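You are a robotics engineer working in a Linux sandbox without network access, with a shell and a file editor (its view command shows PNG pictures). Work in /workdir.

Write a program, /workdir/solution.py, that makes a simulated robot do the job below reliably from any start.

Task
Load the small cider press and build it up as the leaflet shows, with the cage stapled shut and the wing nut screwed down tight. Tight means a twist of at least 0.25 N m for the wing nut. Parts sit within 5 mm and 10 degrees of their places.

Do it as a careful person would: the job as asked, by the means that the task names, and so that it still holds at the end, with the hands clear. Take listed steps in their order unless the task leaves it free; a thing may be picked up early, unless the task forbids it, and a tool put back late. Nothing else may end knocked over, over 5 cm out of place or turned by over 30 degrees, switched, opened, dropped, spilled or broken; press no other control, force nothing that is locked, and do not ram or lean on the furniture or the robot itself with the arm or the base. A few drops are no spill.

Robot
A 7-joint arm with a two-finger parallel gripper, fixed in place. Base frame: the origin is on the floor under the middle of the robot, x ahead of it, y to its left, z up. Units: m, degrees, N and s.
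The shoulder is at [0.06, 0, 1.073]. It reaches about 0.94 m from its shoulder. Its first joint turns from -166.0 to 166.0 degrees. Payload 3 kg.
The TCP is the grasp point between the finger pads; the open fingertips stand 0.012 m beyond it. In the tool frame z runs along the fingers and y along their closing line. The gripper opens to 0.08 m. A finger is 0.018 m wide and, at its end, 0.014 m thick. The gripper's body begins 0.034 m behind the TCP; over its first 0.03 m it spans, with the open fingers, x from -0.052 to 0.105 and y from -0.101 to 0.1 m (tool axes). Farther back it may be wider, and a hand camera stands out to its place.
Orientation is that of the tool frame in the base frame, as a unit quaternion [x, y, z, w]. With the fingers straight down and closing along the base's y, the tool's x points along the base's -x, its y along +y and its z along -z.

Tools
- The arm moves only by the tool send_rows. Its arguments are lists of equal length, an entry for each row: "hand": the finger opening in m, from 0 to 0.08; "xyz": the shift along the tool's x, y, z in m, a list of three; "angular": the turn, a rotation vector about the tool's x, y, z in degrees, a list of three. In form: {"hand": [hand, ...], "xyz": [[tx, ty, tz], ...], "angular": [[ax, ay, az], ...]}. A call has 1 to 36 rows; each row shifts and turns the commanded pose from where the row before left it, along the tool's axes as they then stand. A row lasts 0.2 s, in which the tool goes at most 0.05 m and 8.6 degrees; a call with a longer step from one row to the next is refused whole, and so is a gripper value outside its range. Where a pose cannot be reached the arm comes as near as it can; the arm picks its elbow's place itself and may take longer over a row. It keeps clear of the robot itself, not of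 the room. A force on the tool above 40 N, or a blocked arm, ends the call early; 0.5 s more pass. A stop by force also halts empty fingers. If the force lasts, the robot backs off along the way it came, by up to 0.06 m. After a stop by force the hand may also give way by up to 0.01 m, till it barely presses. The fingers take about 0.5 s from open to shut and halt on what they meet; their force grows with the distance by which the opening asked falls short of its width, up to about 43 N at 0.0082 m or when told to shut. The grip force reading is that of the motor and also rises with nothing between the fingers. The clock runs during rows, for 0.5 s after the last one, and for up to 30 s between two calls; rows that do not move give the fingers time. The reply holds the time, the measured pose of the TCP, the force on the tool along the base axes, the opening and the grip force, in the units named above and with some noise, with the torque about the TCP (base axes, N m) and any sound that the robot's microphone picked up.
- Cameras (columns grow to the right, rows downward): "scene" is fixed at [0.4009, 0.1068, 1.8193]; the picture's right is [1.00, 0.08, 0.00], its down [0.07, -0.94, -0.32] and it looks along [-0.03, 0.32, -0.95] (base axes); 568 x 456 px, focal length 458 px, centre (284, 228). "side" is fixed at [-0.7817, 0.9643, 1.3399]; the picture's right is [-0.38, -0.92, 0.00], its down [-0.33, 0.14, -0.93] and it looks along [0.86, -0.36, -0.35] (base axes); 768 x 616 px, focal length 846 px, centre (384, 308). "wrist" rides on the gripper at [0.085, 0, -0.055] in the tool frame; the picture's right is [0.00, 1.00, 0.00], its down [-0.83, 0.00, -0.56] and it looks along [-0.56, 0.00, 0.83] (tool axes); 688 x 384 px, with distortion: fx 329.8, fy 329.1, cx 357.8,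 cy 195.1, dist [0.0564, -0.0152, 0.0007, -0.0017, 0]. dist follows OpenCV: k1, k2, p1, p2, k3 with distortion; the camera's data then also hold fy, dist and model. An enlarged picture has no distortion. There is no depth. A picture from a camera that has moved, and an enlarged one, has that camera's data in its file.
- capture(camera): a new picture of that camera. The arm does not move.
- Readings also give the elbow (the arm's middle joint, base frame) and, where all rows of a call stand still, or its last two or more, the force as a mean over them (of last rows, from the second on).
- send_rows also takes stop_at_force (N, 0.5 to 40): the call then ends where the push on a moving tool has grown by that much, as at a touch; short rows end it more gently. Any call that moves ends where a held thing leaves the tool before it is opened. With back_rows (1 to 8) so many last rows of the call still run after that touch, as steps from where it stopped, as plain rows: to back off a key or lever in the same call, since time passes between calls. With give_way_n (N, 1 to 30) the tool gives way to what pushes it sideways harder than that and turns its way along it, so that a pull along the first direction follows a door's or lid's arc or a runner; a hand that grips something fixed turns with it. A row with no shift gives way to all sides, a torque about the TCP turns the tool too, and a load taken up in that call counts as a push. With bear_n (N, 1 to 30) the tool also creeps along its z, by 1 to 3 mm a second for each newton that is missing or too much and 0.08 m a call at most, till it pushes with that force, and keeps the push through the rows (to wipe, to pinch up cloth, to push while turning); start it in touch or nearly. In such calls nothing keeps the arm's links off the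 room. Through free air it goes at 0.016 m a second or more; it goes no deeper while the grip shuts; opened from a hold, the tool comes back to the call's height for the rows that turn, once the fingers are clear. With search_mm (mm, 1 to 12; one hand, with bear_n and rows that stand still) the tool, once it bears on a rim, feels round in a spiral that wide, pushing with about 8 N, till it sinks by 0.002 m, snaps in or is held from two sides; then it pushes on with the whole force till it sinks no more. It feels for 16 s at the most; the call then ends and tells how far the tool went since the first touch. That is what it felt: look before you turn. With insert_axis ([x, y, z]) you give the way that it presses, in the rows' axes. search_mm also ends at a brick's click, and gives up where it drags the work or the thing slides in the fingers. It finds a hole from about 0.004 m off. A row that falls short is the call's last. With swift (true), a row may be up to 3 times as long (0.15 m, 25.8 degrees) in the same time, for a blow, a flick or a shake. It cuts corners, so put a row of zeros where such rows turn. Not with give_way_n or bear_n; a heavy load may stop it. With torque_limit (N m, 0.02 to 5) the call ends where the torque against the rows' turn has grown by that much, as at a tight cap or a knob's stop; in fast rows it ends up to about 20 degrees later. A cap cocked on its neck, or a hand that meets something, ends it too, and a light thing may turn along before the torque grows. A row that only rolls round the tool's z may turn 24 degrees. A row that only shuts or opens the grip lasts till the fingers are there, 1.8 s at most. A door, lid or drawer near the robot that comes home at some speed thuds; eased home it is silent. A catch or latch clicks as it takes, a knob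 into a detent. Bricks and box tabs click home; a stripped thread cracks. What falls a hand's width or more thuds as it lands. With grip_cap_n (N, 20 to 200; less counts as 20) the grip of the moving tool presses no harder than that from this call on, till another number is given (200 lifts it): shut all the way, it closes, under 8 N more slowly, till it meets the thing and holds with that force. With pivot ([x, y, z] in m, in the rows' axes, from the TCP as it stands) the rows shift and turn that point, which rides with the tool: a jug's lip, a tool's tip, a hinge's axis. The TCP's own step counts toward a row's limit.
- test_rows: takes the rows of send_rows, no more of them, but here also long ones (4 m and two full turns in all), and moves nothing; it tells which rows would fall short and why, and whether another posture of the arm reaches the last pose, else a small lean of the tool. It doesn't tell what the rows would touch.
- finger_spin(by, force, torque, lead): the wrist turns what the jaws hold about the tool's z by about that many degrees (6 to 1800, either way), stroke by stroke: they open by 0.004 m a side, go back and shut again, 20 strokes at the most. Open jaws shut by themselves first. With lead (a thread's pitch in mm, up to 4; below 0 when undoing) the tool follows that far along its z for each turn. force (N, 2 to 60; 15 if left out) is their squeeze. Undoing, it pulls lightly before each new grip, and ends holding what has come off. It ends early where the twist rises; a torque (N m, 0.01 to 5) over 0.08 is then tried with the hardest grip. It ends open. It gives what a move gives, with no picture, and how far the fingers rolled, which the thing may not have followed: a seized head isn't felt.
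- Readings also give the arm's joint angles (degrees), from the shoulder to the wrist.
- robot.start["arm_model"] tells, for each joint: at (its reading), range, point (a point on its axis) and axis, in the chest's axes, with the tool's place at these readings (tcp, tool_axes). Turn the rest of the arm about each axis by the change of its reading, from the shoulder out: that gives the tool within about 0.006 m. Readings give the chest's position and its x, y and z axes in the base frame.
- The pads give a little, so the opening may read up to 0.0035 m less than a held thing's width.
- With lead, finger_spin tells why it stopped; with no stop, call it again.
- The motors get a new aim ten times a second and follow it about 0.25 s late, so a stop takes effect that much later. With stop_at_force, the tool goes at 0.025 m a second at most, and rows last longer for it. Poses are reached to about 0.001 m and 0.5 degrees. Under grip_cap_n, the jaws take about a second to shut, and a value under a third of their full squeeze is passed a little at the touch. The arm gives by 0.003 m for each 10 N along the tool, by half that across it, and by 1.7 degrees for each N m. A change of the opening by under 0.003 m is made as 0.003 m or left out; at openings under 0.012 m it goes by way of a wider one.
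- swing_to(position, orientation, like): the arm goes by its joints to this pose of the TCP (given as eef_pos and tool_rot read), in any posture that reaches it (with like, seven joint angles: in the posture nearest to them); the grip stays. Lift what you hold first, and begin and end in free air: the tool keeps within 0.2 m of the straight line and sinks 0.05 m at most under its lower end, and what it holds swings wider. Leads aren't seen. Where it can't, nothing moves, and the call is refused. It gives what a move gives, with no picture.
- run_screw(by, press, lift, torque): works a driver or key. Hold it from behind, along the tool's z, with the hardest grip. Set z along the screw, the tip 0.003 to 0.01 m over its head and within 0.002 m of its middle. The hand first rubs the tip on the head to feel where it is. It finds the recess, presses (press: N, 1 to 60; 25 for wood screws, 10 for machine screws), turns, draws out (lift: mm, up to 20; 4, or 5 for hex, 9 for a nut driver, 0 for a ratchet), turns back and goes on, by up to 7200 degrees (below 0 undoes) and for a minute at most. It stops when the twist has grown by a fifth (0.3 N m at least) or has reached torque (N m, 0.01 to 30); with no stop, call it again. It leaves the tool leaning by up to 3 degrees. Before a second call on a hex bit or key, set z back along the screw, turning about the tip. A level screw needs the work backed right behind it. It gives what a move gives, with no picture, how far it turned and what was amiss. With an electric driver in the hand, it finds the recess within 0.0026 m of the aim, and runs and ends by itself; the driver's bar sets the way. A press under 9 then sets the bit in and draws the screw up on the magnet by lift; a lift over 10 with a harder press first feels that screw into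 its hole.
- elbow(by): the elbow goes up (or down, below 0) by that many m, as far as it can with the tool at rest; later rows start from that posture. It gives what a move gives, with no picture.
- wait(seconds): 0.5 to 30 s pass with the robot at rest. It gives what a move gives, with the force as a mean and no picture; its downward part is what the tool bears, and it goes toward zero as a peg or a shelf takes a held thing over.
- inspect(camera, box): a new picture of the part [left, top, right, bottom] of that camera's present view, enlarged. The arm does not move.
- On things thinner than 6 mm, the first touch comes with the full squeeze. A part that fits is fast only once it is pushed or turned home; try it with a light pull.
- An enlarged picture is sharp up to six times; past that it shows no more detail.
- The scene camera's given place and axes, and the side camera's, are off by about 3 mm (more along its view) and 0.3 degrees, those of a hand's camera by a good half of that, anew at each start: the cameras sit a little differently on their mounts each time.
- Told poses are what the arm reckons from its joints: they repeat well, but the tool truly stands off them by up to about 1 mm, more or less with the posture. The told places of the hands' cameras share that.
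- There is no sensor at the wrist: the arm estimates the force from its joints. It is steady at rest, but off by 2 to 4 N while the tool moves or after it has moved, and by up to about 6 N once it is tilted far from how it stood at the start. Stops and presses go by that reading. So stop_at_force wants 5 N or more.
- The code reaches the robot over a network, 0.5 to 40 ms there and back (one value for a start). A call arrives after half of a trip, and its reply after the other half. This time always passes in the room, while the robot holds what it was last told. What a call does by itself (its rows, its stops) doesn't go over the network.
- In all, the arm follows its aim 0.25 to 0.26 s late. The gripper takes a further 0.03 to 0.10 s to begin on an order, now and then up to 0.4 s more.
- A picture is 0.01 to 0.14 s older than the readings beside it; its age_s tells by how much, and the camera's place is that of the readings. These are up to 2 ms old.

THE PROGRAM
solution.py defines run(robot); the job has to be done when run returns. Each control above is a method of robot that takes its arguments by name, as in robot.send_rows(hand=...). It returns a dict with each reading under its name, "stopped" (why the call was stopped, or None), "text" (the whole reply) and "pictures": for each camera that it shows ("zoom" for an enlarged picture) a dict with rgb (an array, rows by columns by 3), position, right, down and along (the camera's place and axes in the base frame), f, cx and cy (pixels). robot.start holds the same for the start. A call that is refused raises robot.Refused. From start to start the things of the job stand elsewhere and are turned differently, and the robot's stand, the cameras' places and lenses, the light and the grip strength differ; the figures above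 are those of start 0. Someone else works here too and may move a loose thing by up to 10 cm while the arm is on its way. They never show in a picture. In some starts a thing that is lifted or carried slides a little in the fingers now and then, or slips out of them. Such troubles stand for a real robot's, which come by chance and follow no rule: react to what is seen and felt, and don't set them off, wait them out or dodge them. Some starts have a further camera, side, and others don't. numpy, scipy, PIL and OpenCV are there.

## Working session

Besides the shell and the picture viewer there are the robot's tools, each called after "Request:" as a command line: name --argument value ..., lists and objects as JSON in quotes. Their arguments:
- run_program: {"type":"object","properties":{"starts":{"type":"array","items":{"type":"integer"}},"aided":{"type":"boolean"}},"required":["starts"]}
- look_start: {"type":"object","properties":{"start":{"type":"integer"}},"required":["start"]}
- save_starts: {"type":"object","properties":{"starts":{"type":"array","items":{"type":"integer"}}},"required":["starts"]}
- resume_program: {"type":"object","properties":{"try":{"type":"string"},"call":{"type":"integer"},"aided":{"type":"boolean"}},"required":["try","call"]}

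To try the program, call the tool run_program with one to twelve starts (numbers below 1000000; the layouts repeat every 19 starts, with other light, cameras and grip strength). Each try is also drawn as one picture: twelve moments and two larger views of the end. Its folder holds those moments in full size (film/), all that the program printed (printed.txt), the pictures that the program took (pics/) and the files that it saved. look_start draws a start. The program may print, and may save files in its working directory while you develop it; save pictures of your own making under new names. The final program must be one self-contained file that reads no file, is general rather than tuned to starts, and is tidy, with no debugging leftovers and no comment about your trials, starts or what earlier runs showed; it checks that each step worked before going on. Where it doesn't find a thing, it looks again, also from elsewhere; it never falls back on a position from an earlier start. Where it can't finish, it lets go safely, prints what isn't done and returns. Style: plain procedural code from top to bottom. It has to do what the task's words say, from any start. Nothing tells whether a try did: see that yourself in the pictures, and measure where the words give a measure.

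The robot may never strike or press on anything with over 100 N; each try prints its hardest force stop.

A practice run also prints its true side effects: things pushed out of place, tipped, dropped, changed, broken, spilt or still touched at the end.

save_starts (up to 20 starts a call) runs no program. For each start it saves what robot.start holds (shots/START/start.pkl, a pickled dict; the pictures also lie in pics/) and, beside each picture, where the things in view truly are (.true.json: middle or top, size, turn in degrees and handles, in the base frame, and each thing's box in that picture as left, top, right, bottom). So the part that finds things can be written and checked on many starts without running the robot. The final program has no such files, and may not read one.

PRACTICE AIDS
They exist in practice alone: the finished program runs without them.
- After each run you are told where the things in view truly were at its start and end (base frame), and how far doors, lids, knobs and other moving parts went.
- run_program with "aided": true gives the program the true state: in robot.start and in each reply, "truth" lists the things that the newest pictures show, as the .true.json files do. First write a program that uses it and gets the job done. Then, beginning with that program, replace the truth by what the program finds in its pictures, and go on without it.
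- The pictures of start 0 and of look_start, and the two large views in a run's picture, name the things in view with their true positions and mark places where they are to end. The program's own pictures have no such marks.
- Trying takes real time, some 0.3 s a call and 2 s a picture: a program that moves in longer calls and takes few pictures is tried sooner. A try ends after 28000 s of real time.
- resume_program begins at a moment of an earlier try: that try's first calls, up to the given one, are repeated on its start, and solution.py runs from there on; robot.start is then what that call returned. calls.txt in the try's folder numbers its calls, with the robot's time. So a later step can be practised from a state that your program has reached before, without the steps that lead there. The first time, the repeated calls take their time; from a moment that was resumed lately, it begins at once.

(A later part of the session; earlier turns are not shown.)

View /workdir/a.png

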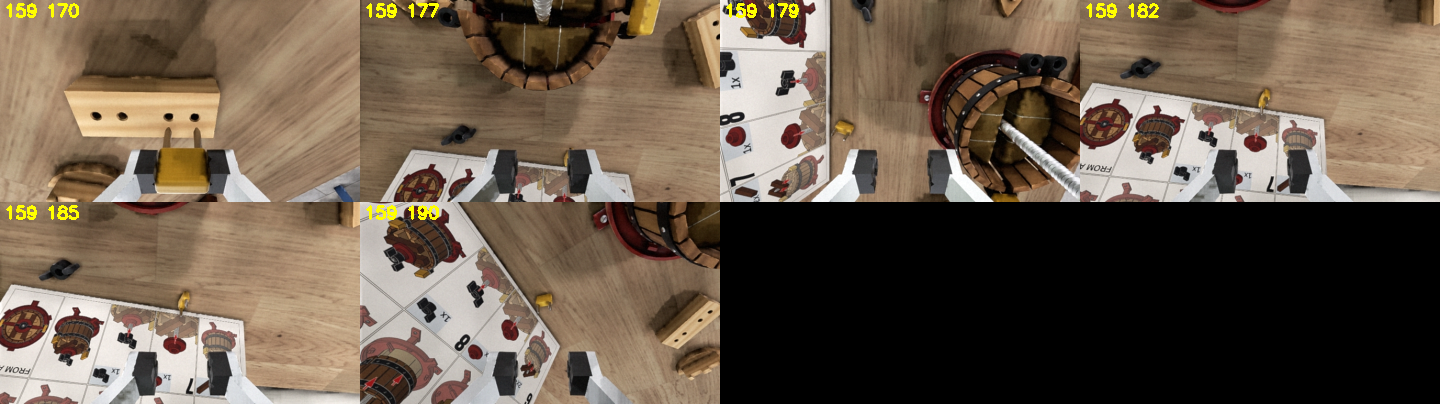

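```bash
cd /workdir; wc -l src/*; cat src/f_plan.py
```

```text
    19 src/a_head.py
   249 src/b_shapes.py
   374 src/c_arm.py
   229 src/d_vision.py
   218 src/e_find.py
   507 src/f_plan.py
   317 src/g_look.py
   322 src/h_handle.py
   110 src/i_run.py
  2345 total


# ---------------------------------------------------------------- choosing grasps

ORDER = ('bundle', 'cage', 'staple', 'board', 'block', 'plate', 'nut')

# Where the parts go in the press: x and z in mm; a second one goes opposite the first.
PLACES = dict(bundle=(0, FLOOR), cage=(0, FLOOR), staple=(EYE_X, FLOOR + EYE_TOP), board=(0, FLOOR + 62),
              block=(19.1, FLOOR + 94), plate=(0, FLOOR + 114), nut=(0, FLOOR + 145))
COUNTS = dict(bundle=2, cage=2, staple=2, board=2, block=2, plate=1, nut=1)

# The way into the press, as offsets (mm) from the place. The hand stops at the first and looks, and goes straight down from the last.
# A cage half pushes its bundle home, and comes down well clear of the tray's rib.
WAYS_IN = dict(
    bundle=[(0, 6, 28), (0, 3, 14), (0, 0, 9)],
    cage=[(0, 7, 24), (0, 5, 16), (0, -3, 15), (0, -3, 7), (0, 2, 6.5)],
    staple=[(0, 0, 30), (0, 0, 24)],
    board=[(0, 4, 42), (0, 0, 34)],
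    block=[(0, 0, 16), (0, 0, 9)],
    plate=[(0, 0, 57), (0, 0, 51)],
    nut=[(0, 0, 22), (0, 0, 16)])

# Where the fingers can hold a part: the point (mm), the direction of the pads' faces, the width (mm) and a cost.
HOLDS = dict(
    bundle=[((0, 31, 52), 0, 46, 0)] + [((x, 30.5, 56), 0, 45, 0.3) for x in (-19, 19)],
    cage=[((*spun(np.array([0, 61.2]), a), 86), a, 9, abs(a) / 40) for a in SLAT_ANGLES[1:-1]],
    staple=[((0, 0, 16), 0, 28, 0), ((0, 0, 22.5), 90, 10, 0.5)],
    board=[((x, 25, 32), 0, 14, abs(x) / 50) for x in (-32, -19.3, 0, 19.3, 32)] + [((0, 25, 44.7), 90, 16, 3)],
    block=[((0, y, 19.5), 90, 18, abs(y) / 50) for y in (-38, -30, -21, 0, 21, 30, 38)],
    plate=[((0, 0, 24), a, 28, 0) for a in range(0, 180, 20)],
    nut=[((0, 0, 16), 0, 26, 0), ((0, 0, 19), 90, 58, 1.5)])
# The same for a part that has fallen over: a point between the pads (mm), the line that they close along, and the width (mm).
PINCHES = dict(
    bundle=[((x, y, 31), (0, 0, 1), 61) for x, y in ((-33, 33), (33, 33), (-33, 19), (33, 19), (0, 42), (0, 18))],
    cage=[((*spun(np.array([0, 61.2]), a), z), (*spun(np.array([0, 1]), a), 0), 8) for a in SLAT_ANGLES[[0, -1]] for z in (38, 52)]
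    + [((x, 11, 78.6), (0, 0, 1), 13) for x in (-79, 79)],
    staple=[((0, 0, 15), (0, 1, 0), 28), ((0, 4, 18), (1, 0, 0), 10), ((0, 0, -13), (0, 1, 0), 25)],
    board=[((x, 30, 6), (0, 1, 0), 47) for x in (-15, 0, 15)] + [((x, y, 6), (0, 0, 1), 12) for x, y in ((0, 49), (0, 3.5), (-20, 3.5), (20, 3.5))]
    + [((0, 36.5, 18.3), (0, 0.68, -0.73), 51)],
    block=[((0, y, z), line, width) for y in (-39, -27, 27, 39) for z, line, width in ((19.5, (1, 0, 0), 18), (10, (0, 0, 1), 20))],
    plate=[((0, 0, 4), (*line, 0), 56) for line in circle(1, corners=12)[:6]] + [((0, 20, 4), (0, 0, 1), 8)],
    nut=[((0, 0, 19), (*spun(np.array([1, 0]), a), 0), 58) for a in (0, 12, -12)] + [((x, 0, 19), (0, 0, 1), 22) for x in (-23, 23)])
# Each part's centre of mass (mm), and the ways of lying (see DOWNS) from which it is more easily righted than from the others.
BALANCE = dict(bundle=(0, 28, 31), cage=(0, 38, 48), staple=(0, 0, 10), board=(0, 26, 11.7), block=(0, 0, 10), plate=(0, 0, 7), nut=(0, 0, 12.5))
HANDIER = dict(cage=[(0, 1, 0)], staple=[(1, 0, 0), (-1, 0, 0)], board=[(0, -0.92, 0.4)], block=[(0, 1, 0), (0, -1, 0)],
               nut=[(0.3, 1, 0), (-0.3, 1, 0)])
BOARD_TILTS = [(0, -0.79, -0.62), (0, 0.8, -0.6)]  # a board is let go leaning on the bench and on the lower finger, which is then drawn out
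DRAW_BACK = 0.06  # how far the fingers go back from a part that is to roll over
NO_BETTER = 10  # the cost of setting a fallen part down as it lay
LEANS = (0, 9, -9, 17, -17, 24, -24, 31, -31, 38, -38, 45, -45, 52, 60)
TIPS = [(0, angle) for angle in (0, 4, -4, 8, -8, 12, -12)]
TURNS = [(angle, 0) for angle in (0, 20, -20, 35, -35, 48, -48, 58, -58)]
# Ways to slide a part: where the fingers go (0 is behind it, -1 behind its top, above 0 on its top), their yaw from its way, and their lean.
SLIDES = [*product([0], range(0, 360, 30), (0, 20, 40, -17, -28)), *product((-1, 0.85, 0.7, 0.55, 0.3), (0, 30, -30), (0, -17, -28)),
          *product((-1, 0.85, 0.7, 0.55, 0.3), (180, 150, 210), (20, 40))]
FIRST_ROLL, LAST_ROLL = -135, 45  # of the last joint, in screwing


def places_of(w, kind):
    x, z = PLACES[kind]
    return [w['press']['pose'] @ turn(z=180 * side) @ shift(x * MM, 0, z * MM) for side in range(COUNTS[kind])]


def free_places(w, kind):
    taken = [middle_of(thing) for thing in w['things'] if thing['kind'] == kind and thing.get('placed')]
    return [place for place in places_of(w, kind)
            if all(np.linalg.norm(apply(place, SHAPES[kind]['middle']) - point) > 0.015 for point in taken)]


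def loose(w, kinds=ORDER):
    return [thing for thing in w['things'] if thing['kind'] in kinds and not thing.get('placed')]


def in_press(w, thing):
    return np.linalg.norm((middle_of(thing) - w['press']['pose'][:3, 3])[:2]) < 0.082


def on_bench(w, thing):
    return not in_press(w, thing) and (thing['kind'] != 'staple' or fallen(thing) or bool(thing.get('fell')))


def inside_edge(w, point):
    """How far a point lies behind the bench's front edge."""
    return apply(inverse(w['press']['pose']), point)[1] + w['edge']


def twins(kind, pose):
    """The poses in which a part does the same in the press."""
    return [pose @ turn(z=angle) for angle in range(0, 360, 30 if kind in ('plate', 'nut') else SYMMETRY.get(kind, 360))]


def upright_grasps(kind):
    """The grasps of a standing part, in its frame. A long part should be seen along its longer side."""
    standing = resting(kind, UPRIGHT)
    for (point, yaw, width, cost), flip, lean in product(HOLDS[kind], (0, 180), LEANS):
        pose = tool_pose(np.array(point) * MM, yaw + flip, lean)
        behind = max(0, (pose[:3, 3] - SHAPES[kind]['middle']) @ turn(z=yaw + flip)[:3, 0]) * dict(cage=1, block=0.2).get(kind, 0)
        yield dict(pose=pose, width=width * MM, lean=lean, pinch=False, spares=((0.014, 0), (0.006, 0.6)), release=standing, settled=standing,
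                   later=0, cost=cost + abs(lean) / 70 + 0.15 * (lean < 0) + behind / 0.008)


def bench_room(tool, opening):
    """How much the hand at a pose has to spare above the bench."""
    return min(lowest([(HAND, tool)]) - 0.006, lowest(fingers(tool, opening)) - 0.0008)


def comes_to_rest(kind, downs):
    """For each direction of a part's frame that points down as it is let go, the one that does once it has rolled to rest."""
    arms = SHAPES[kind]['corners'] - np.array(BALANCE[kind]) * MM
    for _ in range(200):
        foot = arms[(downs @ arms.T).argmax(1)]
        downs = unit(downs - 0.02 * unit(foot - downs * (foot * downs).sum(1, keepdims=True)))
    return downs


def better_attitudes(kind, down):
    """The ways to let a fallen part go so that it surely comes upright, or at least lies handier than it does.

    Returns the directions that point down as it is let go, those that do at rest, and the costs. The first leaves it as it is.
    """
    aims = unit(np.array([UPRIGHT, *HANDIER.get(kind, [])], float))
    handy = (aims @ down).max() > 0.85
    aims = aims[:0 if kind == 'bundle' else 1 if handy else None]
    heights, angles = np.linspace(-1, 1, 2000), 2.39996 * np.arange(2000)
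    downs = np.vstack([aims, np.c_[np.sqrt(1 - heights ** 2)[:, None] * np.c_[np.cos(angles), np.sin(angles)], heights]])
    rests, found = comes_to_rest(kind, downs), [(down, down, NO_BETTER)]
    for number, aim in enumerate(aims):
        tilts = downs[(downs @ downs[rests @ aim < 0.95].T).max(1) < np.cos(0.13)]
        if number == 0 and kind == 'board':
            tilts = unit(np.array(BOARD_TILTS))
        if kind == 'block':  # let go aslant, it bounces on to any side
            tilts = tilts[tilts @ aim > 0.98]
        found += [(new, aim, 2.0 * (number > 0) + np.linalg.norm(new - aim) * 2) for new in tilts]
    return map(np.array, zip(*found))


def roll_opening(kind, width):
    return width + (0.024 if kind == 'board' else 0.012)


def best_release(kind, pose, width, attitudes):
    """How best to set a fallen part down by a grasp: its pose as it is let go, its pose at rest, and the cost.

    Where the hand would meet the bench first, the part is let go a little above it. A bundle
    is stood on the bench's edge, for which its weight has to be well beyond the fingertips.
    """
    beyond = apply(inverse(pose), np.array(BALANCE[kind]) * MM)[2] - FINGER['high'][2]
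    if kind == 'bundle' and beyond > 0.012:
        return resting(kind, UPRIGHT), resting(kind, UPRIGHT), max(0, 0.018 - beyond) / 0.004
    downs, aims, costs = attitudes
    depths = [(apply(frame, shape['corners']) @ downs.T).max(0)
              for shape, frame in [(SHAPES[kind], np.eye(4))] + gripper(pose, roll_opening(kind, width))]
    falls = np.max([depths[0], depths[1] + 0.008, depths[2] + 0.004, depths[3] + 0.004], axis=0) - depths[0]
    leans = np.degrees(np.arccos(np.clip(downs @ pose[:3, 2], -1, 1)))
    costs = np.r_[costs[0], np.where((falls < 0.035) & (leans < 86), costs + falls / 0.015 + (leans / 60) ** 2, np.inf)[1:]]
    best = costs.argmin()
    release = resting(kind, downs[best])
    corners = apply(release, SHAPES[kind]['corners'])
    foot, aim = shift(*corners[corners[:, 2].argmin()]), release[:3, :3] @ aims[best]
    settled = foot @ turn(*unit(np.cross(aim, UPRIGHT)) * np.degrees(np.arccos(min(1, -aim[2])))) @ inverse(foot) @ release
    settled[2, 3] -= apply(settled, SHAPES[kind]['corners'])[:, 2].min()
    return raised(release, falls[best] * (best > 0)), settled, costs[best]


def spare_openings(tool, width, part):
    """The (spare opening, cost) with which tilted fingers can come straight down round a part, the cheapest first."""
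    found, hand_room = [], column_room([(HAND, tool)], [part], 0.001, 0.007)
    for spare, cost in ((0.014, 0), (0.026, 0.2), (0.006, 0.2)):
        room = column_room(fingers(tool, width + spare), [part], 0.001, 0.006)
        if min(room, hand_room) >= 0.001:
            found.append((spare, cost + (0.006 - room) / 0.006 + (0.007 - hand_room) / 0.004))
    return sorted(found, key=lambda f: f[1])


def fallen_grasps(kind, down):
    """The grasps of a fallen part, each with the best way to set it down again."""
    lying, attitudes = raised(resting(kind, down), BENCH), list(better_attitudes(kind, down))
    for (point, line, width), flip, lean in product(PINCHES[kind], (1, -1), LEANS):
        point, line = apply(lying, np.array(point) * MM), flip * lying[:3, :3] @ unit(np.array(line))
        slope = np.degrees(np.arcsin(np.clip(line[2], -1, 1)))
        if abs(slope) < (46 if kind == 'board' and width == 12 else 27):
            tool = tool_pose(point, np.degrees(np.arctan2(line[0], -line[1])))
            room = bench_room(tool @ turn(x=-np.clip(slope, -35, 35)) @ turn(y=lean), width * MM + 0.008) - 0.0008
            tool = tool @ turn(x=-slope) @ shift(z=min(0, room) / np.cos(np.radians(slope))) @ turn(y=lean)
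            x, _, z = apply(inverse(tool), point)
            spares = spare_openings(tool, width * MM, (SHAPES[kind], lying)) if abs(x) < 0.008 and z < 0.0095 else []
            if spares:
                pose = inverse(lying) @ tool
                release, settled, later = best_release(kind, pose, width * MM, attitudes)
                yield dict(pose=pose, width=width * MM, lean=lean, pinch=True, spares=spares, release=release, settled=settled, later=later,
                           cost=abs(lean) / 140 + np.hypot(x, z) / 0.015 + (180 - tilt_of(pose)) / 60 * (kind in ('staple', 'block')))


def grasps_of(w, thing):
    """The grasps of a part as it lies, the cheapest first."""
    kind, key = thing['kind'], (thing['kind'], *down_of(thing).round(1) * fallen(thing))
    if key not in w['grasps']:
        grasps = fallen_grasps(kind, down_of(thing)) if fallen(thing) else upright_grasps(kind)
        grasps = [g for g in grasps if clearance(gripper(g['pose'], g['width'] + 0.005), [(SHAPES[kind], np.eye(4))]) > 0.0004]
        w['grasps'][key] = sorted(grasps, key=lambda grasp: grasp['cost'])
    return w['grasps'][key]


def column_room(bodies, obstacles, least, most):
    """The least gap, up to most, that some bodies have on a way straight up; it stops at one under the least."""
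    for height in (0, 0.02, 0.05, 0.09, 0.01, 0.035, 0.07, 0.12):
        most = clearance([(shape, raised(pose, height)) for shape, pose in bodies], obstacles, most)
        if most < least:
            break
    return most


def tightness(w, tool, opening, obstacles, least=0.0006):
    """0 where the arm has ample room to come straight down to a pose, more where it has less, and infinite where it can't.

    The fingers need the least room given.
    """
    if bench_room(tool, opening) < 0:
        return np.inf
    stretches = [wrist_distance(w['chain'], raised(tool, height)) for height in (0, 0.1, 0.2)]
    if max(stretches[:2]) > REACH:
        return np.inf
    hand_room = column_room([(HAND, tool)], obstacles, 0.003, 0.009)
    if hand_room < 0.003:
        return np.inf
    finger_room = column_room(fingers(tool, opening), obstacles, least, 0.003)
    joints = posture(w['chain'], tool)
    arm_room = 0 if joints is None else arm_clearance(w['chain'], joints, obstacles, 0.02)
    if finger_room < least or arm_room < 0.005:
        return np.inf
    above = posture(w['chain'], raised(tool, 0.07))
    if above is None or abs(above[6] - joints[6]) > 45:
        return np.inf
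    return ((0.009 - hand_room) / 0.004 + (0.003 - finger_room) / 0.002 + max(0, 0.0006 - finger_room) / 0.0007 + (0.02 - arm_room) / 0.01
            + max(0, max(stretches) - 0.69) / 0.03 + max(0, 25 - joints[5]) / 12 + max(0, abs(joints[6] + 45) - 140) / 30)


def way_out(w, thing, pose, tool, width):
    """The level shift that a part needs before it can be lifted straight up, or None. One on the bench's edge is first brought in."""
    if not on_bench(w, thing):
        return np.zeros(3)
    obstacles, part = obstacles_of(w, [thing]), [(SHAPES[thing['kind']], pose)]
    least = min(clearance([(part[0][0], raised(pose, 0.002))], obstacles, 0.002), 0.002) - 0.0005
    press, middle = w['press']['pose'], apply(pose, part[0][0]['middle'])
    if column_room([(part[0][0], raised(pose, 0.004))], obstacles, least, 0.002) < least:
        heading, lengths, otherwise = bearing_from(press, middle), (0.01, 0.02, 0.035), None
    elif inside_edge(w, middle) < 0.045:
        heading, lengths, otherwise = yaw_of(press) + 90, (0.08, 0.06, 0.04), np.zeros(3)
    else:
        return np.zeros(3)
    for length, angle in product(lengths, (0, 40, -40, 80, -80)):
        aside = length * turn(z=heading + angle)[:3, 0]
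        if max(wrist_distance(w['chain'], shift(*aside) @ raised(tool, height)) for height in (0, 0.1)) > REACH:
< truncated lines 264-266 >
...ies, obstacles, 0.002) >= least for bodies in ways) and column_room(ways[-1], obstacles, 0.003, 0.003) >= 0.003:
            return aside
    return otherwise


def bearing_from(pose, point):
    return np.degrees(np.arctan2(point[1] - pose[1, 3], point[0] - pose[0, 3]))


def gripped(thing, grasp, skew):
    """A part's pose once the fingers have closed on it, turning and tipping it by the two angles of the skew."""
    tool = thing['pose'] @ grasp['pose']
    tip = turn(*skew[1] * np.cross(tool[:3, 1], [0, 0, 1]))
    return shift(*tool[:3, 3]) @ turn(z=skew[0]) @ tip @ shift(*-tool[:3, 3]) @ thing['pose']


def tool_for(pick):
    tool = gripped(pick['thing'], pick['grasp'], pick['skew']) @ pick['grasp']['pose']
    return raised(tool, max(0, -bench_room(tool, pick['opening'])))


def off_part(tool, thing, grasp, height):
    """The tool at a height on its way down to a grasp. Where a part stands aslant, the last of that way follows its axis."""
    along = 0 if grasp['pinch'] else min(height, 0.028)
    return shift(*along * thing['pose'][:3, 2]) @ raised(tool, height - along)


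def cost_of_skew(skew):
    return abs(skew[0]) / 12 + abs(skew[1]) / 3


def tried_in_vain(w, tool):
    """Whether the fingers have twice been at about this pose without getting a part away from there."""
    return sum(np.linalg.norm(pose[:3, 3] - tool[:3, 3]) < 0.012 and abs(pose[:3, 1] @ tool[:3, 1]) > 0.98 for pose in w['tried']) > 1


def pick_option(w, thing, grasp, skew=(0, 0)):
    """How to pick a part up by a grasp, or None."""
    tool = gripped(thing, grasp, skew) @ grasp['pose']
    if wrist_distance(w['chain'], tool) > REACH or tried_in_vain(w, tool):
        return None
    pose, obstacles = gripped(thing, grasp, (skew[0], 0)), obstacles_of(w, [thing])
    angle = np.radians(abs(skew[0]) + abs(skew[1]))
    for spare, cost in grasp['spares']:
        opening = max(grasp['width'] / np.cos(angle) + 0.02 * np.tan(angle) + spare, 0.014)
        if opening > 0.08 or clearance(gripper(tool, opening), [body(thing)], 0.002) < 0.0003:
            continue
        heights = (0, 0.028) if tilt_of(thing['pose']) > 10 and not grasp['pinch'] else [0]
        cost += max(tightness(w, off_part(tool, thing, grasp, height), opening, obstacles) for height in heights) + cost_of_skew(skew)
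        swept = [(SHAPES[thing['kind']], gripped(thing, grasp, (share * skew[0], 0))) for share in (0.33, 0.67, 1) if skew[0]]
        if np.isfinite(cost) and clearance(swept, obstacles, 0.002) >= 0.002:
            aside = way_out(w, thing, pose, tool, grasp['width'])
            if aside is not None:
                return dict(thing=thing, grasp=grasp, skew=skew, opening=opening, aside=aside, cost=cost + grasp['cost'])
    return None


def release_opening(width):
    return max(width + 0.004, 0.013)


def set_down_pose(w, kind, place):
    """Where a part is let go: a little off the tray's rib. The second bundle leaves room for a finger beside the first."""
    offset = dict(bundle=0.8, cage=0.7, board=0.5).get(kind, 0) * MM
    for first in w['things']:
        if kind == first['kind'] == 'bundle' and first.get('placed'):
            ends = apply(inverse(place) @ first['pose'], [[-0.025, 0, 0], [0.025, 0, 0]])
            offset = np.clip(0.0032 + ends[:, 1].max(), 0.001, 0.005)
    return place @ shift(y=offset)


def cost_of_placing(w, thing, grasp, goal):
    """How tight it is to put a part at a goal in the press by a grasp. The fingers may just touch its neighbours as they open."""
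    kind, obstacles, opening = thing['kind'], obstacles_of(w, [thing]), release_opening(grasp['width'])
    pose = set_down_pose(w, kind, goal)
    cost = tightness(w, pose @ grasp['pose'], opening, obstacles, -0.001)
    aside = pose @ shift(y=WAYS_IN[kind][0][1] * MM, z=min(WAYS_IN[kind][0][2], 25) * MM)
    return max(cost, tightness(w, aside @ grasp['pose'], grasp['width'], obstacles)) if np.isfinite(cost) else cost


def best_goal(w, thing, grasp, places, start):
    """The cheapest (cost, goal) at which a part, coming from the tool pose start, can be put into one of the places."""
    kind, best = thing['kind'], (np.inf, None)
    for goal in (twin for place in places for twin in twins(kind, place)):
        cost = cost_of_placing(w, thing, grasp, goal)
        if cost < best[0]:
            tool = set_down_pose(w, kind, goal) @ grasp['pose']
            turning = abs(state_of(w['chain'], tool, posture(w['chain'], tool))[3] - start[3]) / PER_DEGREE
            cost += turning / 600 + turning ** 2 * abs(grasp['lean']) / 1.5e6
            best = min(best, (cost, goal), key=lambda b: b[0])
    return best


def plan_direct(w, things, places, skews=((0, 0),)):
    """The best way to take one of some parts straight to one of the places, or None."""
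    best, choices = None, [(skew, grasp, thing) for thing in things for skew in skews[:1 if fallen(thing) else None]
                           for grasp in grasps_of(w, thing) if tilt_of(grasp['pose']) > 105]
    for skew, grasp, thing in sorted(choices, key=lambda c: cost_of_skew(c[0]) + c[1]['cost']):
        if best and grasp['cost'] + cost_of_skew(skew) + 0.3 >= best['cost']:
            break
        pick = pick_option(w, thing, grasp, skew)
        if pick and (best is None or pick['cost'] < best['cost']):
            tool = tool_for(pick)
            pick['cost'] += best_goal(w, thing, grasp, places, state_of(w['chain'], tool, posture(w['chain'], tool)))[0]
            if pick['cost'] < (best['cost'] if best else np.inf):
                best = pick
    return best


def best_pick(w, thing, enough=0.0):
    """The best way to pick a part up and set it down elsewhere, or None; the search ends at one that costs no more than enough."""
    best = None
    for skew, grasp in product(TURNS[:5] + TIPS[3:] if fallen(thing) else TIPS[:5] + TURNS[1:], grasps_of(w, thing)):
        if best is None or enough < best['cost'] > grasp['cost'] + grasp['later'] + cost_of_skew(skew):
            pick = pick_option(w, thing, grasp, skew)
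            if pick and (best is None or pick['cost'] + grasp['later'] < best['cost']):
                best = dict(pick, cost=pick['cost'] + grasp['later'])
    return best


def best_placings(w, thing, places):
    """The few cheapest (cost, grasp) for putting a part into the press, or for righting it, wherever it comes from."""
    found, goals = [], [twin for place in places for twin in twins(thing['kind'], place)[::3 if thing['kind'] in ('plate', 'nut') else 1]]
    for grasp in grasps_of(w, thing):
        if len(found) > 3 and grasp['cost'] > found[3][0]:
            break
        costs = [cost_of_placing(w, thing, grasp, goal) for goal in goals if tilt_of(grasp['pose']) > 105]
        cost = grasp['cost'] + min(*costs, np.inf, 3 + grasp['later'] if fallen(thing) and grasp['later'] < NO_BETTER else np.inf)
        if np.isfinite(cost):
            found = sorted(found + [(cost, grasp)], key=lambda f: f[0])
    return [(cost, grasp) for cost, grasp in found[:4] if cost < found[0][0] + 1]


def built_up_to(w, kind):
    """The world as it will be when it is the turn of a kind of part."""
    done = ORDER[:ORDER.index(kind)]
    things = [thing for thing in w['things'] if thing['kind'] not in done]
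    return dict(w, things=things + [dict(kind=k, pose=place, placed=True) for k in done for place in places_of(w, k)])


def hangs_over(tool):
    """Whether the hand at a pose reaches below the bench's top."""
    return lowest([(HAND, tool)]) < -0.04


def spot_at_edge(w, thing, grasp):
    """A free pose on the bench's front edge for a bundle that is held by its top and bottom, with the level hand beyond the edge; or None."""
    obstacles, best = obstacles_of(w, [thing]), (np.inf, None)
    for x, roll in product(np.arange(-0.55, 0.56, 0.025), (0, 180)):
        tool = w['press']['pose'] @ shift(x, -w['edge'] - 0.022, SHAPES['bundle']['middle'][2]) @ turn(x=-90) @ turn(z=roll)
        spot = tool @ inverse(grasp['pose'])
        room = clearance([(SHAPES['bundle'], spot)], obstacles, 0.07)
        if room > 0.035 and np.linalg.norm(apply(tool, [0, 0, -0.207])[:2]) > 0.4 and posture(w['chain'], tool) is not None:
            cost = tightness(w, raised(tool, 0.09), grasp['width'], obstacles) + (0.07 - room) / 0.02
            best = min(best, (cost + 2 * np.linalg.norm(tool[:3, 3] - middle_of(thing)), spot), key=lambda b: b[0])
    return best[1]


def spot_on_bench(w, thing, grasp, shunned=()):
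    """A free pose on the bench, away from some shunned ones, at which a part can be set down by a grasp and well taken on; or None."""
    kind, shape, chain = thing['kind'], SHAPES[thing['kind']], w['chain']
    rest, settled = grasp['release'], grasp['settled']
    if hangs_over(raised(rest, BENCH) @ grasp['pose']):
        return spot_at_edge(w, thing, grasp)
    later, obstacles = built_up_to(w, kind), obstacles_of(w, [thing])
    later['things'] = [other for other in later['things'] if other is not thing]
    placings = best_placings(later, dict(kind=kind, pose=settled), free_places(w, kind))
    tool = w['tool'] if thing is w['held'] else thing['pose'] @ grasp['pose']
    yaw = twist_and_lean(tool)[0] - twist_and_lean(rest @ grasp['pose'])[0]
    choices = []
    for point in shifts_within(0.6, 0.035) + w['press']['pose'][:3, 3]:
        radius, from_press = bearing(chain, point)[1], np.linalg.norm(point - w['press']['pose'][:3, 3])
        if 0.42 < radius < 0.76 and from_press > 0.2 and cv2.pointPolygonTest(w['bench'], point[:2], True) > shape['radius'] - 0.02:
            cost = 3 * np.linalg.norm(point[:2] - tool[:2, 3]) + 4 * abs(radius - 0.58)
            cost += 10 * sum(np.linalg.norm(point[:2] - pose[:2, 3]) < 0.1 for pose in shunned)
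            choices += [(cost + abs(wrap(angle)) / 200, shift(*point) @ turn(z=yaw + angle)) for angle in range(0, 360, 20)]
    best = np.inf, None
    for cost, spot in sorted(choices, key=lambda c: c[0]):
        if cost > best[0] - 1:
            break
        room = clearance([(shape, spot @ settled)], obstacles, 0.06 if grasp['pinch'] else 0.035)
        if room >= 0.035:
            tools = [spot @ rest @ grasp['pose'] @ shift(z=-back) for back in (0, DRAW_BACK)[:1 + grasp['pinch']]]
            cost += max(tightness(w, tool, grasp['width'] + 0.006, obstacles) for tool in tools) + grasp['pinch'] * (0.06 - room) / 0.02
            if cost < best[0]:
                picks = [(placing - g['cost'], pick_option(later, dict(kind=kind, pose=spot @ settled), g)) for placing, g in placings]
                cost += min([placing + pick['cost'] - placings[0][0] for placing, pick in picks if pick], default=np.inf)
                best = min(best, (cost, spot @ rest), key=lambda c: c[0])
    return best[1]


def behind_part(thing, tool, along, hooked):
    """The tool, with shut fingers, moved to just behind a part: close above the bench, or hooked behind its top. None where they miss it."""
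    shape = SHAPES[thing['kind']]
    height, gap = (np.clip(apply(thing['pose'], shape['corners'])[:, 2].max() - BENCH - 0.014, 0.008, 0.04), 0.004) if hooked else (0.003, 0.006)
    tool = shift(*-(shape['radius'] + 0.04) * along) @ raised(tool, height - lowest(fingers(tool, 0)))
    for _ in range(8):
        tool = shift(*(clearance(fingers(tool, 0), [body(thing)]) - gap) * along) @ tool
    return None if hooked and clearance(fingers(shift(*0.01 * along) @ raised(tool, 0.004), 0), [body(thing)]) > 0 else tool


def upon_part(thing, tool, along, share):
    """The same with the fingertips on the part, a share of the way to its front; None where they find no low, level face there."""
    shape, corners = SHAPES[thing['kind']], apply(thing['pose'], SHAPES[thing['kind']]['corners'])
    front = corners[corners @ along > (corners @ along).max() - 0.002].mean(0)
    tool = shift(*share * (front - tool[:3, 3])[:2], corners[:, 2].max() - BENCH - lowest(fingers(tool, 0))) @ tool
    for _ in range(8):
        tool = raised(tool, -min(clearance(fingers(tool, 0), [body(thing)]), lowest(fingers(tool, 0))))
    tips = np.vstack([apply(pose, finger['probes']) for finger, pose in fingers(tool, 0)])
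    tips = tips[tips[:, 2] < tips[:, 2].min() + 0.0003]
    gaps = [gap_to_points(shape, apply(inverse(thing['pose']), tips + ahead * along), 0.002) for ahead in (0, 0.003)]
    return raised(tool, 0.002) if max(gaps) < 0.001 and 0.004 < tips[0, 2] - BENCH < 0.04 else None


def open_ends(w, thing, along):
    """The (cost, length) of the ways along which a part can slide in a direction: the more in the open it ends, the cheaper."""
    shape, obstacles, middle = SHAPES[thing['kind']], obstacles_of(w, [thing]), middle_of(thing)
    least, ends = clearance([(shape, raised(thing['pose'], 0.002))], obstacles, 0.004) - 0.001, []
    nearest = min(0.12, np.linalg.norm((middle - w['press']['pose'][:3, 3])[:2]) - 0.003)
    for steps in range(1, 17):
        way = 0.01 * steps * along
        part, (x, y, _) = [(shape, shift(*way) @ raised(thing['pose'], 0.002))], apply(inverse(w['press']['pose']), middle + way)
        if y + w['edge'] < shape['radius'] + 0.02 or np.hypot(x, y) < nearest or clearance(part, obstacles, 0.004) < least:
            break
        if steps % 2 == 0 and steps > 2:
            crowding, far = 0.12 - column_room(part, obstacles, 0, 0.12), max(0, bearing(w['chain'], middle + way)[1] - 0.68)
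            ends.append((crowding / 0.015 + far / 0.01 + steps / 8, 0.01 * steps))
    return ends


def plan_slide(w, thing):
    """How to slide a part that is hemmed in, or too far off, into the open with the shut fingers, or None.

    They push it from behind, or draw it by its top. Gives the tool's first pose, its shift, and whether it is drawn.
    """
    obstacles, best = obstacles_of(w, [thing]), (np.inf, None)
    ends = {heading: open_ends(w, thing, turn(z=heading)[:3, 0]) for heading in range(0, 360, 15)}
    headings = sorted(filter(ends.get, ends), key=lambda heading: min(ends[heading]))
    for heading, (share, yaw, lean) in product(headings, SLIDES):
        along, cost = turn(z=heading)[:3, 0], abs(lean) / 40 + (yaw % 180 > 0) + (share != 0)
        if cost + min(ends[heading])[0] + 0.5 >= best[0]:
            continue
        tool = tool_pose(middle_of(thing), heading + yaw, lean)
        tool = upon_part(thing, tool, along, share) if share > 0 else behind_part(thing, tool, along, share < 0)
        if tool is None or tried_in_vain(w, tool) or clearance([(HAND, shift(*0.012 * along) @ tool)], [body(thing)]) < 0.003:
            continue
        tight = tightness(w, tool, 0, obstacles + [body(thing)])
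        for end_cost, length in ends[heading]:
            if cost + tight + min(ends[heading])[0] < best[0]:
                tight = max(tight, tightness(w, shift(*length * along) @ tool, 0, obstacles))
                best = min(best, (cost + tight + end_cost, (tool, (length + 0.006) * along, share > 0)), key=lambda b: b[0])
    return best[1]
```

```bash
cd /workdir; cat src/i_run.py
```

```text
# ---------------------------------------------------------------- the job

def shift_part(w, pick, spot=None):
    """Pick a part up and put it into the press, or at a spot on the bench if one is given or the press won't take it."""
    thing, origin = pick['thing'], shift(*pick['aside']) @ pick['thing']['pose']
    if not pick_up(w, pick) or (spot is None and put_in_press(w)):
        return
    thing['moves'] = thing.get('moves', 0) + 1
    if spot is None or not put_on_bench(w, spot):
        set_down(w, origin)


def move_aside(w, thing, most=np.inf):
    """Move a part to where it is better taken from, if there is a pick that costs no more than most. Returns whether there is."""
    for _ in range(4):
        pick = best_pick(w, thing, 1.5)
        if not pick or pick['cost'] > most:
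            break
        spot = spot_on_bench(w, thing, pick['grasp'])
        if spot is not None:
            shift_part(w, pick, spot)
            return True
        pick['grasp']['cost'] += 2
    return False


def free_part(w, thing):
    """Bring a part that cannot go straight into the press into the open, or else its neighbours away from it. Returns whether there is a way."""
    distances = [(np.linalg.norm(middle_of(other) - middle_of(thing)), other) for other in loose(w) if other is not thing and on_bench(w, other)]
    near = [other for distance, other in sorted(distances, key=lambda d: d[0]) if distance < 0.16 and other.get('moves', 0) < 2]
    return move_aside(w, thing) or slide_out(w, thing) or any(move_aside(w, other) for other in near)


def next_step(w, kind):
    """Do one thing towards putting a part of this kind into the press. One that has fallen goes first, as it may be in the way."""
    for thing in loose(w, ORDER[3:]) if kind in ORDER[:2] else []:
        near = np.linalg.norm((middle_of(thing) - w['press']['pose'][:3, 3])[:2]) < 0.33
        if near and not best_pick(built_up_to(w, thing['kind']), thing, 8) and move_aside(w, thing):
            return
    things, places = [thing for thing in loose(w, [kind]) if thing.get('fell')] or loose(w, [kind]), free_places(w, kind)
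    if kind == 'nut' and np.linalg.norm(middle_of(things[0]) - apply(places[0], SHAPES['nut']['middle'])) < 0.012:
        screw_down(w, things[0])
        return
    pick = plan_direct(w, things, places, TIPS if kind == 'staple' else TIPS[:1])
    if pick and kind != 'staple' and pick['cost'] > 3 and not pick['thing'].get('moves'):
        needless = pick['cost'] - min([cost for cost, _ in best_placings(w, pick['thing'], places)], default=np.inf)
        if needless > 2.5 and move_aside(w, pick['thing'], needless - 2):
            return
    if pick:
        shift_part(w, pick)
    else:
        things.sort(key=lambda thing: thing.get('moves', 0))
        if not any(free_part(w, thing) for thing in things if kind != 'staple' or fallen(thing) or thing.get('fell')):
            w['doubts'] += 1
            require(w['doubts'] < 4, f'no {kind} can be reached')
            for thing in things:
                thing['lost'] = True


def fill_places(w, kind):
    for _ in range(30):
        if missing_kinds(w) or any(thing.get('lost') for thing in w['things']):
            look_round(w)
        if not free_places(w, kind):
            break
        require(kind not in missing_kinds(w), f'a {kind} is not to be found')
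        next_step(w, kind)
    require(not free_places(w, kind), f'a {kind} is not in its place')


def build(w):
    """Put the parts in, kind by kind. The nut holds all but the staples, so those are looked at once more."""
    for kind in ORDER:
        fill_places(w, kind)
    for staple in [thing for thing in w['things'] if thing['kind'] == 'staple']:
        views = (look_from(w, middle_of(staple), yaw) for yaw in (180, 90, 270))
        staple['lost'] = not any(view and shows(w, view, staple, 0.18) for view in views)
    fill_places(w, 'staple')


def new_world(robot):
    start = robot.start
    w = dict(robot=robot, chain=arm_chain(start), lens=start['pictures'], things=[], grasps={}, tried=[], held=None, opening=0.08,
             doubts=0, dropped=False, mount_error=dict(scene=np.eye(4), wrist=np.eye(4)))
    read_arm(w, start)
    w.update(aim=w['tool'], mount=inverse(w['tool']) @ camera_pose(start['pictures']['wrist']))
    return w


def stand_clear(w):
    """Set down what the hand may still hold, and take the hand up."""
    if holding(w):
        set_down(w)
    elif w['opening'] == 0:
        set_fingers(w, release_opening(w['width']))
    rise(w, max(0.01, BENCH + 0.3 - w['aim'][2, 3]))


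def run(robot):
    w = new_world(robot)
    try:
        survey(w)
        build(w)
        print('The press is built up and the wing nut is tight.')
    except Exception as trouble:  # whatever ends the job, the hand is left empty and clear
        left = [kind for kind in ORDER if sum(thing['kind'] == kind and bool(thing.get('placed')) for thing in w['things']) < COUNTS[kind]]
        print(f"Not done: {trouble}. Still to be fitted: {', '.join(left)}.")
    stand_clear(w)
```

```bash
cd /workdir; cat src/g_look.py
```

```text
# ---------------------------------------------------------------- looking

LOOSE = ('plate', 'bundle', 'bundle', 'holder', 'board', 'board', 'cage', 'cage', 'block', 'block', 'nut', 'staple', 'staple')
SITS_WITHIN = dict(bundle=(5.5, 6), cage=(3, 2), staple=(3.6, 8), board=(4.5, 6))  # mm and degrees; a bundle has yet to be pushed home


def require(done, what):
    if not done:
        raise RuntimeError(what)


def scene_aim(w):
    lens = w['lens']['scene']
    return lens['position'] + lens['along'] * (BENCH - lens['position'][2]) / lens['along'][2]


def park(w):
    """Take the arm out of the scene camera's view of the bench."""
    middle = bearing(w['chain'], scene_aim(w))[0]
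    azimuth = middle - 100 * (1 if middle > 0 else -1)
    return travel(w, tool_pose(apply(shift(*w['chain']['points'][0]) @ turn(z=azimuth), [0.42, 0, 0.08]), azimuth + 180))


def look_at(w, point, distance, choices):
    """Aim the wrist camera at a point, by the first of some (yaw from the robot's line, lean) that it can reach."""
    for yaw, lean in choices:
        tool = tool_pose([0, 0, 0], bearing(w['chain'], point)[0] + yaw, lean)
        tool[:3, 3] = point - apply(tool @ w['mount'], [0, 0, distance])
        if posture(w['chain'], tool) is not None and clearance(gripper(tool, 0.08), obstacles_of(w)) > 0.017 and travel(w, tool):
            return True
    return False


def staples_in(holder):
    return [holder @ shift(0, y * MM, 26 * MM) for y in (-28, 28)]


def measure_press(w):
    """Look at the press from three sides, to place it exactly and to learn how the wrist camera sits."""
    shape, press, views = SHAPES['press'], w['press']['pose'], []
    for yaw in (90, 180, 270):
        if look_at(w, apply(press, [0, 0, 0.08]), 0.33, [(yaw, 15), (yaw, 0), (yaw + 0.3 * (180 - yaw), 0)]):
            views.append(wrist_view(w, apply(press, shape['corners'])))
    require(len(views) > 1, 'the press cannot be looked at')
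    press = match_edges(views[1], shape, [press], shifts_within(0.018, MM))[0]
    w['mount_error']['wrist'], press = calibrate(views, press)
    require(min(edge_support(view, shape, press) for view in views) > 0.5, 'the press is not where it was seen')
    correction = shift(*(press - w['press']['pose'])[:3, 3])
    told = camera_pose(w['lens']['scene'])
    w['mount_error']['scene'] = inverse(told) @ correction @ told
    for thing in w['things']:
        thing['pose'] = correction @ thing['pose']
    w['press']['pose'] = press


def bench_view(w):
    park(w)
    return scene_view(w, scene_aim(w) + level(circle(0.62), 0))


def survey(w):
    """Find the press, the leaflet and the parts."""
    for yaw in (180, 90, 270):
        view = bench_view(w)
        press = find_press(view, w['chain'], scene_aim(w), 0.5)
        if press is None and look_at(w, scene_aim(w), 0.55, product([yaw], (15, 0, 30))):
            press = find_press(wrist_view(w), w['chain'], scene_aim(w), 0.5)
        if press is not None:
            break
    require(press is not None, 'the press is not to be seen')
    w.update(press=dict(kind='press', pose=press), edge=find_edge(view, press))
    w['things'] = [w['press'], dict(kind='leaflet', pose=find_leaflet(view, press)[1])]
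    find_missing(w, view, press[:3, 3], 0.62, 0.3, False)
    w['bench'] = cv2.convexHull(np.float32(np.vstack([apply(pose, shape['corners']) for shape, pose in obstacles_of(w)])[:, :2]))
    measure_press(w)


def others_in_view(w, thing):
    """All that may hide a thing, with what the hand holds."""
    return obstacles_of(w, [thing]) + (carried(w, w['tool'])[3:] if thing is not w['held'] else [])


def perched(thing):
    """Whether a part has fallen and come to rest on other things."""
    return bool(thing.get('fell') and not thing.get('placed') and lowest([body(thing)]) > 0.004)


def may_lean(w, thing):
    """Whether a part may lie aslant. A block does so only on other things."""
    alone = thing['kind'] == 'block' and not perched(thing) and clearance([body(thing)], obstacles_of(w, [thing]), 0.01) >= 0.01
    return thing.get('fell') and not thing.get('placed') and not alone


def search_perched(w, view, kind, centre, others, leaning=False):
    """Where a part most likely rests on other things about a centre, at the press or away from it: (evidence, pose)."""
    at_press = np.linalg.norm((centre - w['press']['pose'][:3, 3])[:2]) < 0.09
    heights = [PLACES[kind][1] + above for above in (4, 26, -22) if PLACES[kind][1] + above > FLOOR] if at_press else [12]
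    downs, lower_by = (LEANING, 8) if leaning else (ASLANT + DOWNS[kind], 0)
    return max((search(view, kind, centre, 0.11, others, downs, (height - lower_by) * MM) for height in heights), key=lambda f: f[0])


def refit(w, view, thing, reach=0.008):
    """Place a thing anew if the picture shows it near its last place. Returns how well it does, or 0.

    One that fell may lean on something or lie on top of it, which earlier pictures of it help to tell.
    """
    shape, others = SHAPES[thing['kind']], others_in_view(w, thing)
    centre, free = shift(*middle_of(thing)), unexplained(view, others, perched(thing))
    turned = [centre @ turn(z=angle) @ inverse(centre) @ thing['pose'] for angle in (-6, -3, 0, 3, 6)]
    poses = [thing['pose'], *match_edges(view, shape, turned, shifts_within(reach, max(MM, reach / 14)), free, 2)]
    poses = [fit(view, shape, pose, others) for pose in poses]
    marks = [(edge_support(view, shape, pose, others), pose) for pose in poses]
    if may_lean(w, thing):
        if max(mark for mark, _ in marks) < 0.75:
            poses += tipped(shape, thing['pose']) + tipped(shape, poses[-1])
        for pose in poses:
            pose = fit_perched([view, *thing.get('views', [])], shape, pose, others)
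            marks.append((edge_support(view, shape, pose, others) - 0.08 * (not perched(thing)), pose))
    mark, pose = max(marks, key=lambda f: f[0] - 0.15 * (apart(f[1], thing['pose'])[0] > 0.015))
    if mark < 0.45:
        return 0
    thing['pose'] = pose
    return mark


def shows(w, view, thing, least):
    """Whether a picture shows a thing, in shape and colour, close to where it is thought to be. It is placed anew if so."""
    return bool(refit(w, view, thing)) and evidence(view, thing['kind'], thing['pose'], others_in_view(w, thing)) > least


def find_near(w, view, thing):
    """Place a loose thing by a wrist picture, also if it has been moved. One that isn't in it is marked as lost.

    One that fell may lie otherwise than it seemed to from afar. How a block lies is left for the fingers to tell.
    """
    kind, last, others = thing['kind'], thing['pose'], others_in_view(w, thing)
    centre, mark = middle_of(thing), refit(w, view, thing, 0.008 if in_press(w, thing) else 0.025)
    if kind == 'cage' and not fallen(thing):  # one that has moved is sought from farther off, since close by one slat looks like the next
        mark *= mark > (0.55 if thing.get('fell') or apart(last, thing['pose'])[0] < 0.005 else 0.7)
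    elif mark < (0.8 if may_lean(w, thing) else 0.7) and (perched(thing) or on_bench(w, thing)):
        downs = ways_to_lie(kind) if thing.get('fell') and kind != 'block' else [down_of(thing)]
        found, pose = search_perched(w, view, kind, centre, others) if perched(thing) else search(view, kind, centre, 0.14, others, downs)
        if found > max(0.5, evidence(view, kind, thing['pose'], others) + 0.1, mark * (kind == 'block' and fallen(thing))):
            thing['pose'], mark = pose, found
    if kind == 'plate':
        thing['pose'] = thing['pose'] @ turn(z=-yaw_of(inverse(last) @ thing['pose']) * (abs(last[2, 2]) > 0.9))
    least = 0.2 if fallen(thing) else 0.1  # close by, a shaded side or a black hoop may fill much of the picture
    thing['lost'] = not mark or (mark < 0.8 and evidence(view, kind, thing['pose'], others) < least)
    if thing['lost'] and kind == 'staple' and not (on_bench(w, thing) or in_press(w, thing)):
        for other in loose(w, ['holder', 'staple']):
            other['lost'] = True
    return not thing['lost']


def missing_kinds(w):
    kinds = list(LOOSE)
    for thing in w['things']:
        if thing['kind'] in kinds:
            kinds.remove(thing['kind'])
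    return kinds


def add_finds(w, things):
    w['things'] += [thing for thing in things if inside_edge(w, middle_of(thing)) > -0.015]


def find_missing(w, view, centre, reach, least=0.5, fallen_too=True):
    """Add the missing things that a picture shows, on the bench about a centre or in the staples' holder."""
    add_finds(w, find_parts(view, [kind for kind in missing_kinds(w) if kind != 'staple'], centre, reach, obstacles_of(w), least, fallen_too))
    for staple in [dict(kind='staple', pose=pose) for holder in loose(w, ['holder']) for pose in staples_in(holder['pose'])]:
        taken = any(np.linalg.norm(middle_of(other) - middle_of(staple)) < 0.012 for other in loose(w, ['staple']))
        if 'staple' in missing_kinds(w) and not taken and shows(w, view, staple, 0.35):
            w['things'].append(staple)
    if fallen_too and 'holder' not in missing_kinds(w):
        add_finds(w, find_parts(view, [kind for kind in missing_kinds(w) if kind == 'staple'], centre, reach, obstacles_of(w), least, True))


def forget(w, things):
    w['things'] = [thing for thing in w['things'] if not any(thing is other for other in things)]


def look_from(w, point, yaw):
    """A wrist picture of a point from about one side, or None where the arm can't get there."""
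    return wrist_view(w) if look_at(w, point, 0.3, product((yaw, yaw + 40, yaw - 40), (15, 0, -15))) else None


def confirm_finds(w, yaw):
    """Look from other sides at the things that were only faintly seen, and forget those that don't show again."""
    for thing in [thing for thing in w['things'] if thing.pop('doubtful', False)]:
        views = (look_from(w, middle_of(thing), yaw + angle) for angle in (90, -90))
        if not any(view and (refit(w, view, thing, 0.02) > 0.78 or shows(w, view, thing, 0.4)) for view in views):
            forget(w, [thing])


def look_over(w, point, yaw, least=0.5):
    """Look for the missing things about a point with the wrist camera, and return its picture. One that fell may have pushed its neighbours."""
    view = look_from(w, point, yaw) if missing_kinds(w) else None
    if view:
        near = [thing for thing in loose(w) if on_bench(w, thing) and np.linalg.norm(middle_of(thing) - point) < 0.1]
        forget(w, [thing for thing in near if not refit(w, view, thing, 0.025)])
        find_missing(w, view, point, 0.2, least)
        confirm_finds(w, yaw)
    return view


def poses_on_top(w, views, kind, point):
    """The likely poses of a part in a free place of the press, and then those on top of other things about a point."""
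    shape, others = SHAPES[kind], obstacles_of(w)
    for pose in [twin for place in free_places(w, kind) for twin in twins(kind, place)[:6 if kind == 'nut' else 1]]:
        pose = fit_motion(views, [(shape, pose)], pose, ON_BENCH, others, (4, 3, *SPREADS)) @ pose
        if max(evidence(view, kind, pose, others) for view in views) > 0.35:
            yield pose
    for leaning, view in product((False, True), views):
        mark, pose = search_perched(w, view, kind, point, others, leaning)
        if mark > 0.35:
            for _ in range(2):
                poses = [fit_perched(views, shape, start, others) for start in [pose, *tipped(shape, pose)]]
                pose = max(poses, key=lambda pose: mean_support(views, shape, pose, others))
            if has_room(view, shape, raised(pose, 0.003), others):
                yield pose


def look_on_top(w, kind, point, least):
    """Look from three sides for a part that may have landed in the press or on other things, and take what best suits all the pictures."""
    views, best = list(filter(None, (look_over(w, point, yaw) for yaw in (180, 90, 270) if kind in missing_kinds(w)))), None
    for pose in poses_on_top(w, views, kind, point) if views and kind in missing_kinds(w) else []:
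        mark = mean_support(views, SHAPES[kind], pose, obstacles_of(w))
        if mark > least:
            least, best = mark, dict(kind=kind, pose=pose, fell=True, views=views)
        if mark > 0.76:
            break
    if best:
        best['placed'] = kind != 'nut' and any(sits_at(best, twin) for place in free_places(w, kind) for twin in twins(kind, place))
        w['things'].append(best)


def look_everywhere(w, yaw, least):
    """Look for the missing things with the scene camera, then all over the bench with the wrist camera. The leaflet may have been pushed."""
    if missing_kinds(w):
        view = bench_view(w)
        loose(w, ['leaflet'])[0]['pose'] = find_leaflet(view, w['press']['pose'])[1]
        find_missing(w, view, w['press']['pose'][:3, 3], 0.62, least)
        confirm_finds(w, yaw + 90)
    for x, y in product((0, 0.3, -0.3), (0, -0.2, 0.2)):
        look_over(w, apply(w['press']['pose'], [x, y, 0]), yaw, max(least, 0.4))


def look_round(w):
    """Look for what is lost or missing: where it was, all over the bench, on top of other things, and once more for a fainter likeness."""
    lost = [thing for thing in w['things'] if thing.get('lost')]
    rise(w, max(0.01, BENCH + 0.16 - w['aim'][2, 3]))
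    forget(w, lost)
    parts = [(thing, apply(w['press']['pose'], [0, 0, PLACES[thing['kind']][1] * MM])) for thing in lost if thing['kind'] in ORDER]
    for thing, top in parts:
        if in_press(w, thing):
            look_on_top(w, thing['kind'], top, 0.65)
    for yaw, thing in product((180, 270, 90), lost[:2]):
        look_over(w, middle_of(thing), yaw)
    look_everywhere(w, 180, 0.5)
    for thing, top in parts:
        look_on_top(w, thing['kind'], top, 0.55)
        look_on_top(w, thing['kind'], middle_of(thing), 0.55)
    look_everywhere(w, 90, 0.3)


def see_hold(w, view):
    """Find how the held part sits in the fingers. Returns whether the picture shows it there.

    Its distance from the camera is the least sure, so that is left as it was unless it has clearly changed, as when the part sinks.
    """
    held, tool = w['held'], view['tool']
    shape, last = SHAPES[held['kind']], tool @ held['in_hand']
    poses = [last]
    for _ in range(2):
        poses = [fit_motion([view], [(shape, pose)], tool, (5, 0.7, 5, 1.5, 8, 2)) @ pose for pose in poses]
        mark, best = max(((edge_support(view, shape, pose), pose) for pose in poses), key=lambda f: f[0] - apart(f[1], last)[1] / 150)
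        if mark > 0.7:
            break
        slides = shifts_within(0.012, 1.5 * MM)[:, [0, 2, 1]] @ tool[:3, :3].T
        poses = [best, *match_edges(view, shape, [tool @ turn(y=angle) @ held['in_hand'] for angle in range(-24, 25, 4)], slides, count=4),
                 *match_edges(view, shape, [last], slides)]
    if mark < 0.65 and held['grasp']['pinch']:
        turned = [tool @ turn(*angles) @ held['in_hand'] for angles in product((-10, 0, 10), repeat=3)]
        for pose in match_edges(view, shape, turned, shifts_within(0.012, 1.5 * MM) @ view['pose'][:3, :3].T, count=12):
            pose = fit_motion([view], [(shape, pose)], tool, (5, 5, 5, 10, 10, 10)) @ pose
            mark, best = max((mark, best), (edge_support(view, shape, pose) - 0.12, pose), key=lambda f: f[0])
    steady = fit_motion([view], [(shape, last)], tool @ turn(y=-50), (5, 0.7, 0.03, 1.5, 8, 2)) @ last
    sunk = apply(steady, shape['middle'])[2] - apply(best, shape['middle'])[2] > 0.002
    if apart(steady @ inverse(held['in_hand']), tool)[0] < 0.0018 and edge_support(view, shape, steady) > mark - (0.04 if sunk else 0.15):
        best = steady
    if mark > 0.4:
        held['in_hand'] = inverse(tool) @ best
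    return mark > 0.4


def see_press(w, view, kind=None):
    """Move the press, with all that is in it, to where this picture shows it: the arm's own error differs with its posture.

    Then the parts of a kind in it, if one is given, are placed one by one.
    """
    group = [thing for thing in w['things'] if thing is w['press'] or thing.get('placed')]
    motion = fit_motion([view], [body(thing) for thing in group], w['press']['pose'], (0.5, 0.5, 0.01, 0.01, 0.01, 0.01),
                        carried(w, w['tool'])[3:], (1.5, 1, 0.7, 0.5))
    for thing in group:
        thing['pose'] = motion @ thing['pose']
    for thing in group:
        if thing['kind'] == kind:
            thing['pose'] = fit(view, *body(thing), others_in_view(w, thing), (0.5, 0.5, 0.01, 0.01, 0.01, 0.5), (1.5, 1, 0.7, 0.5))


def sits_at(thing, place):
    middle = apply(place, SHAPES[thing['kind']]['middle'])
    turned = abs(wrap(yaw_of(thing['pose']) - yaw_of(place))) * (thing['kind'] != 'plate')
    most, angle = SITS_WITHIN.get(thing['kind'], (3.6, 6))
    return np.linalg.norm(middle_of(thing) - middle) < most * MM and max(turned, tilt_of(thing['pose'])) < angle
```

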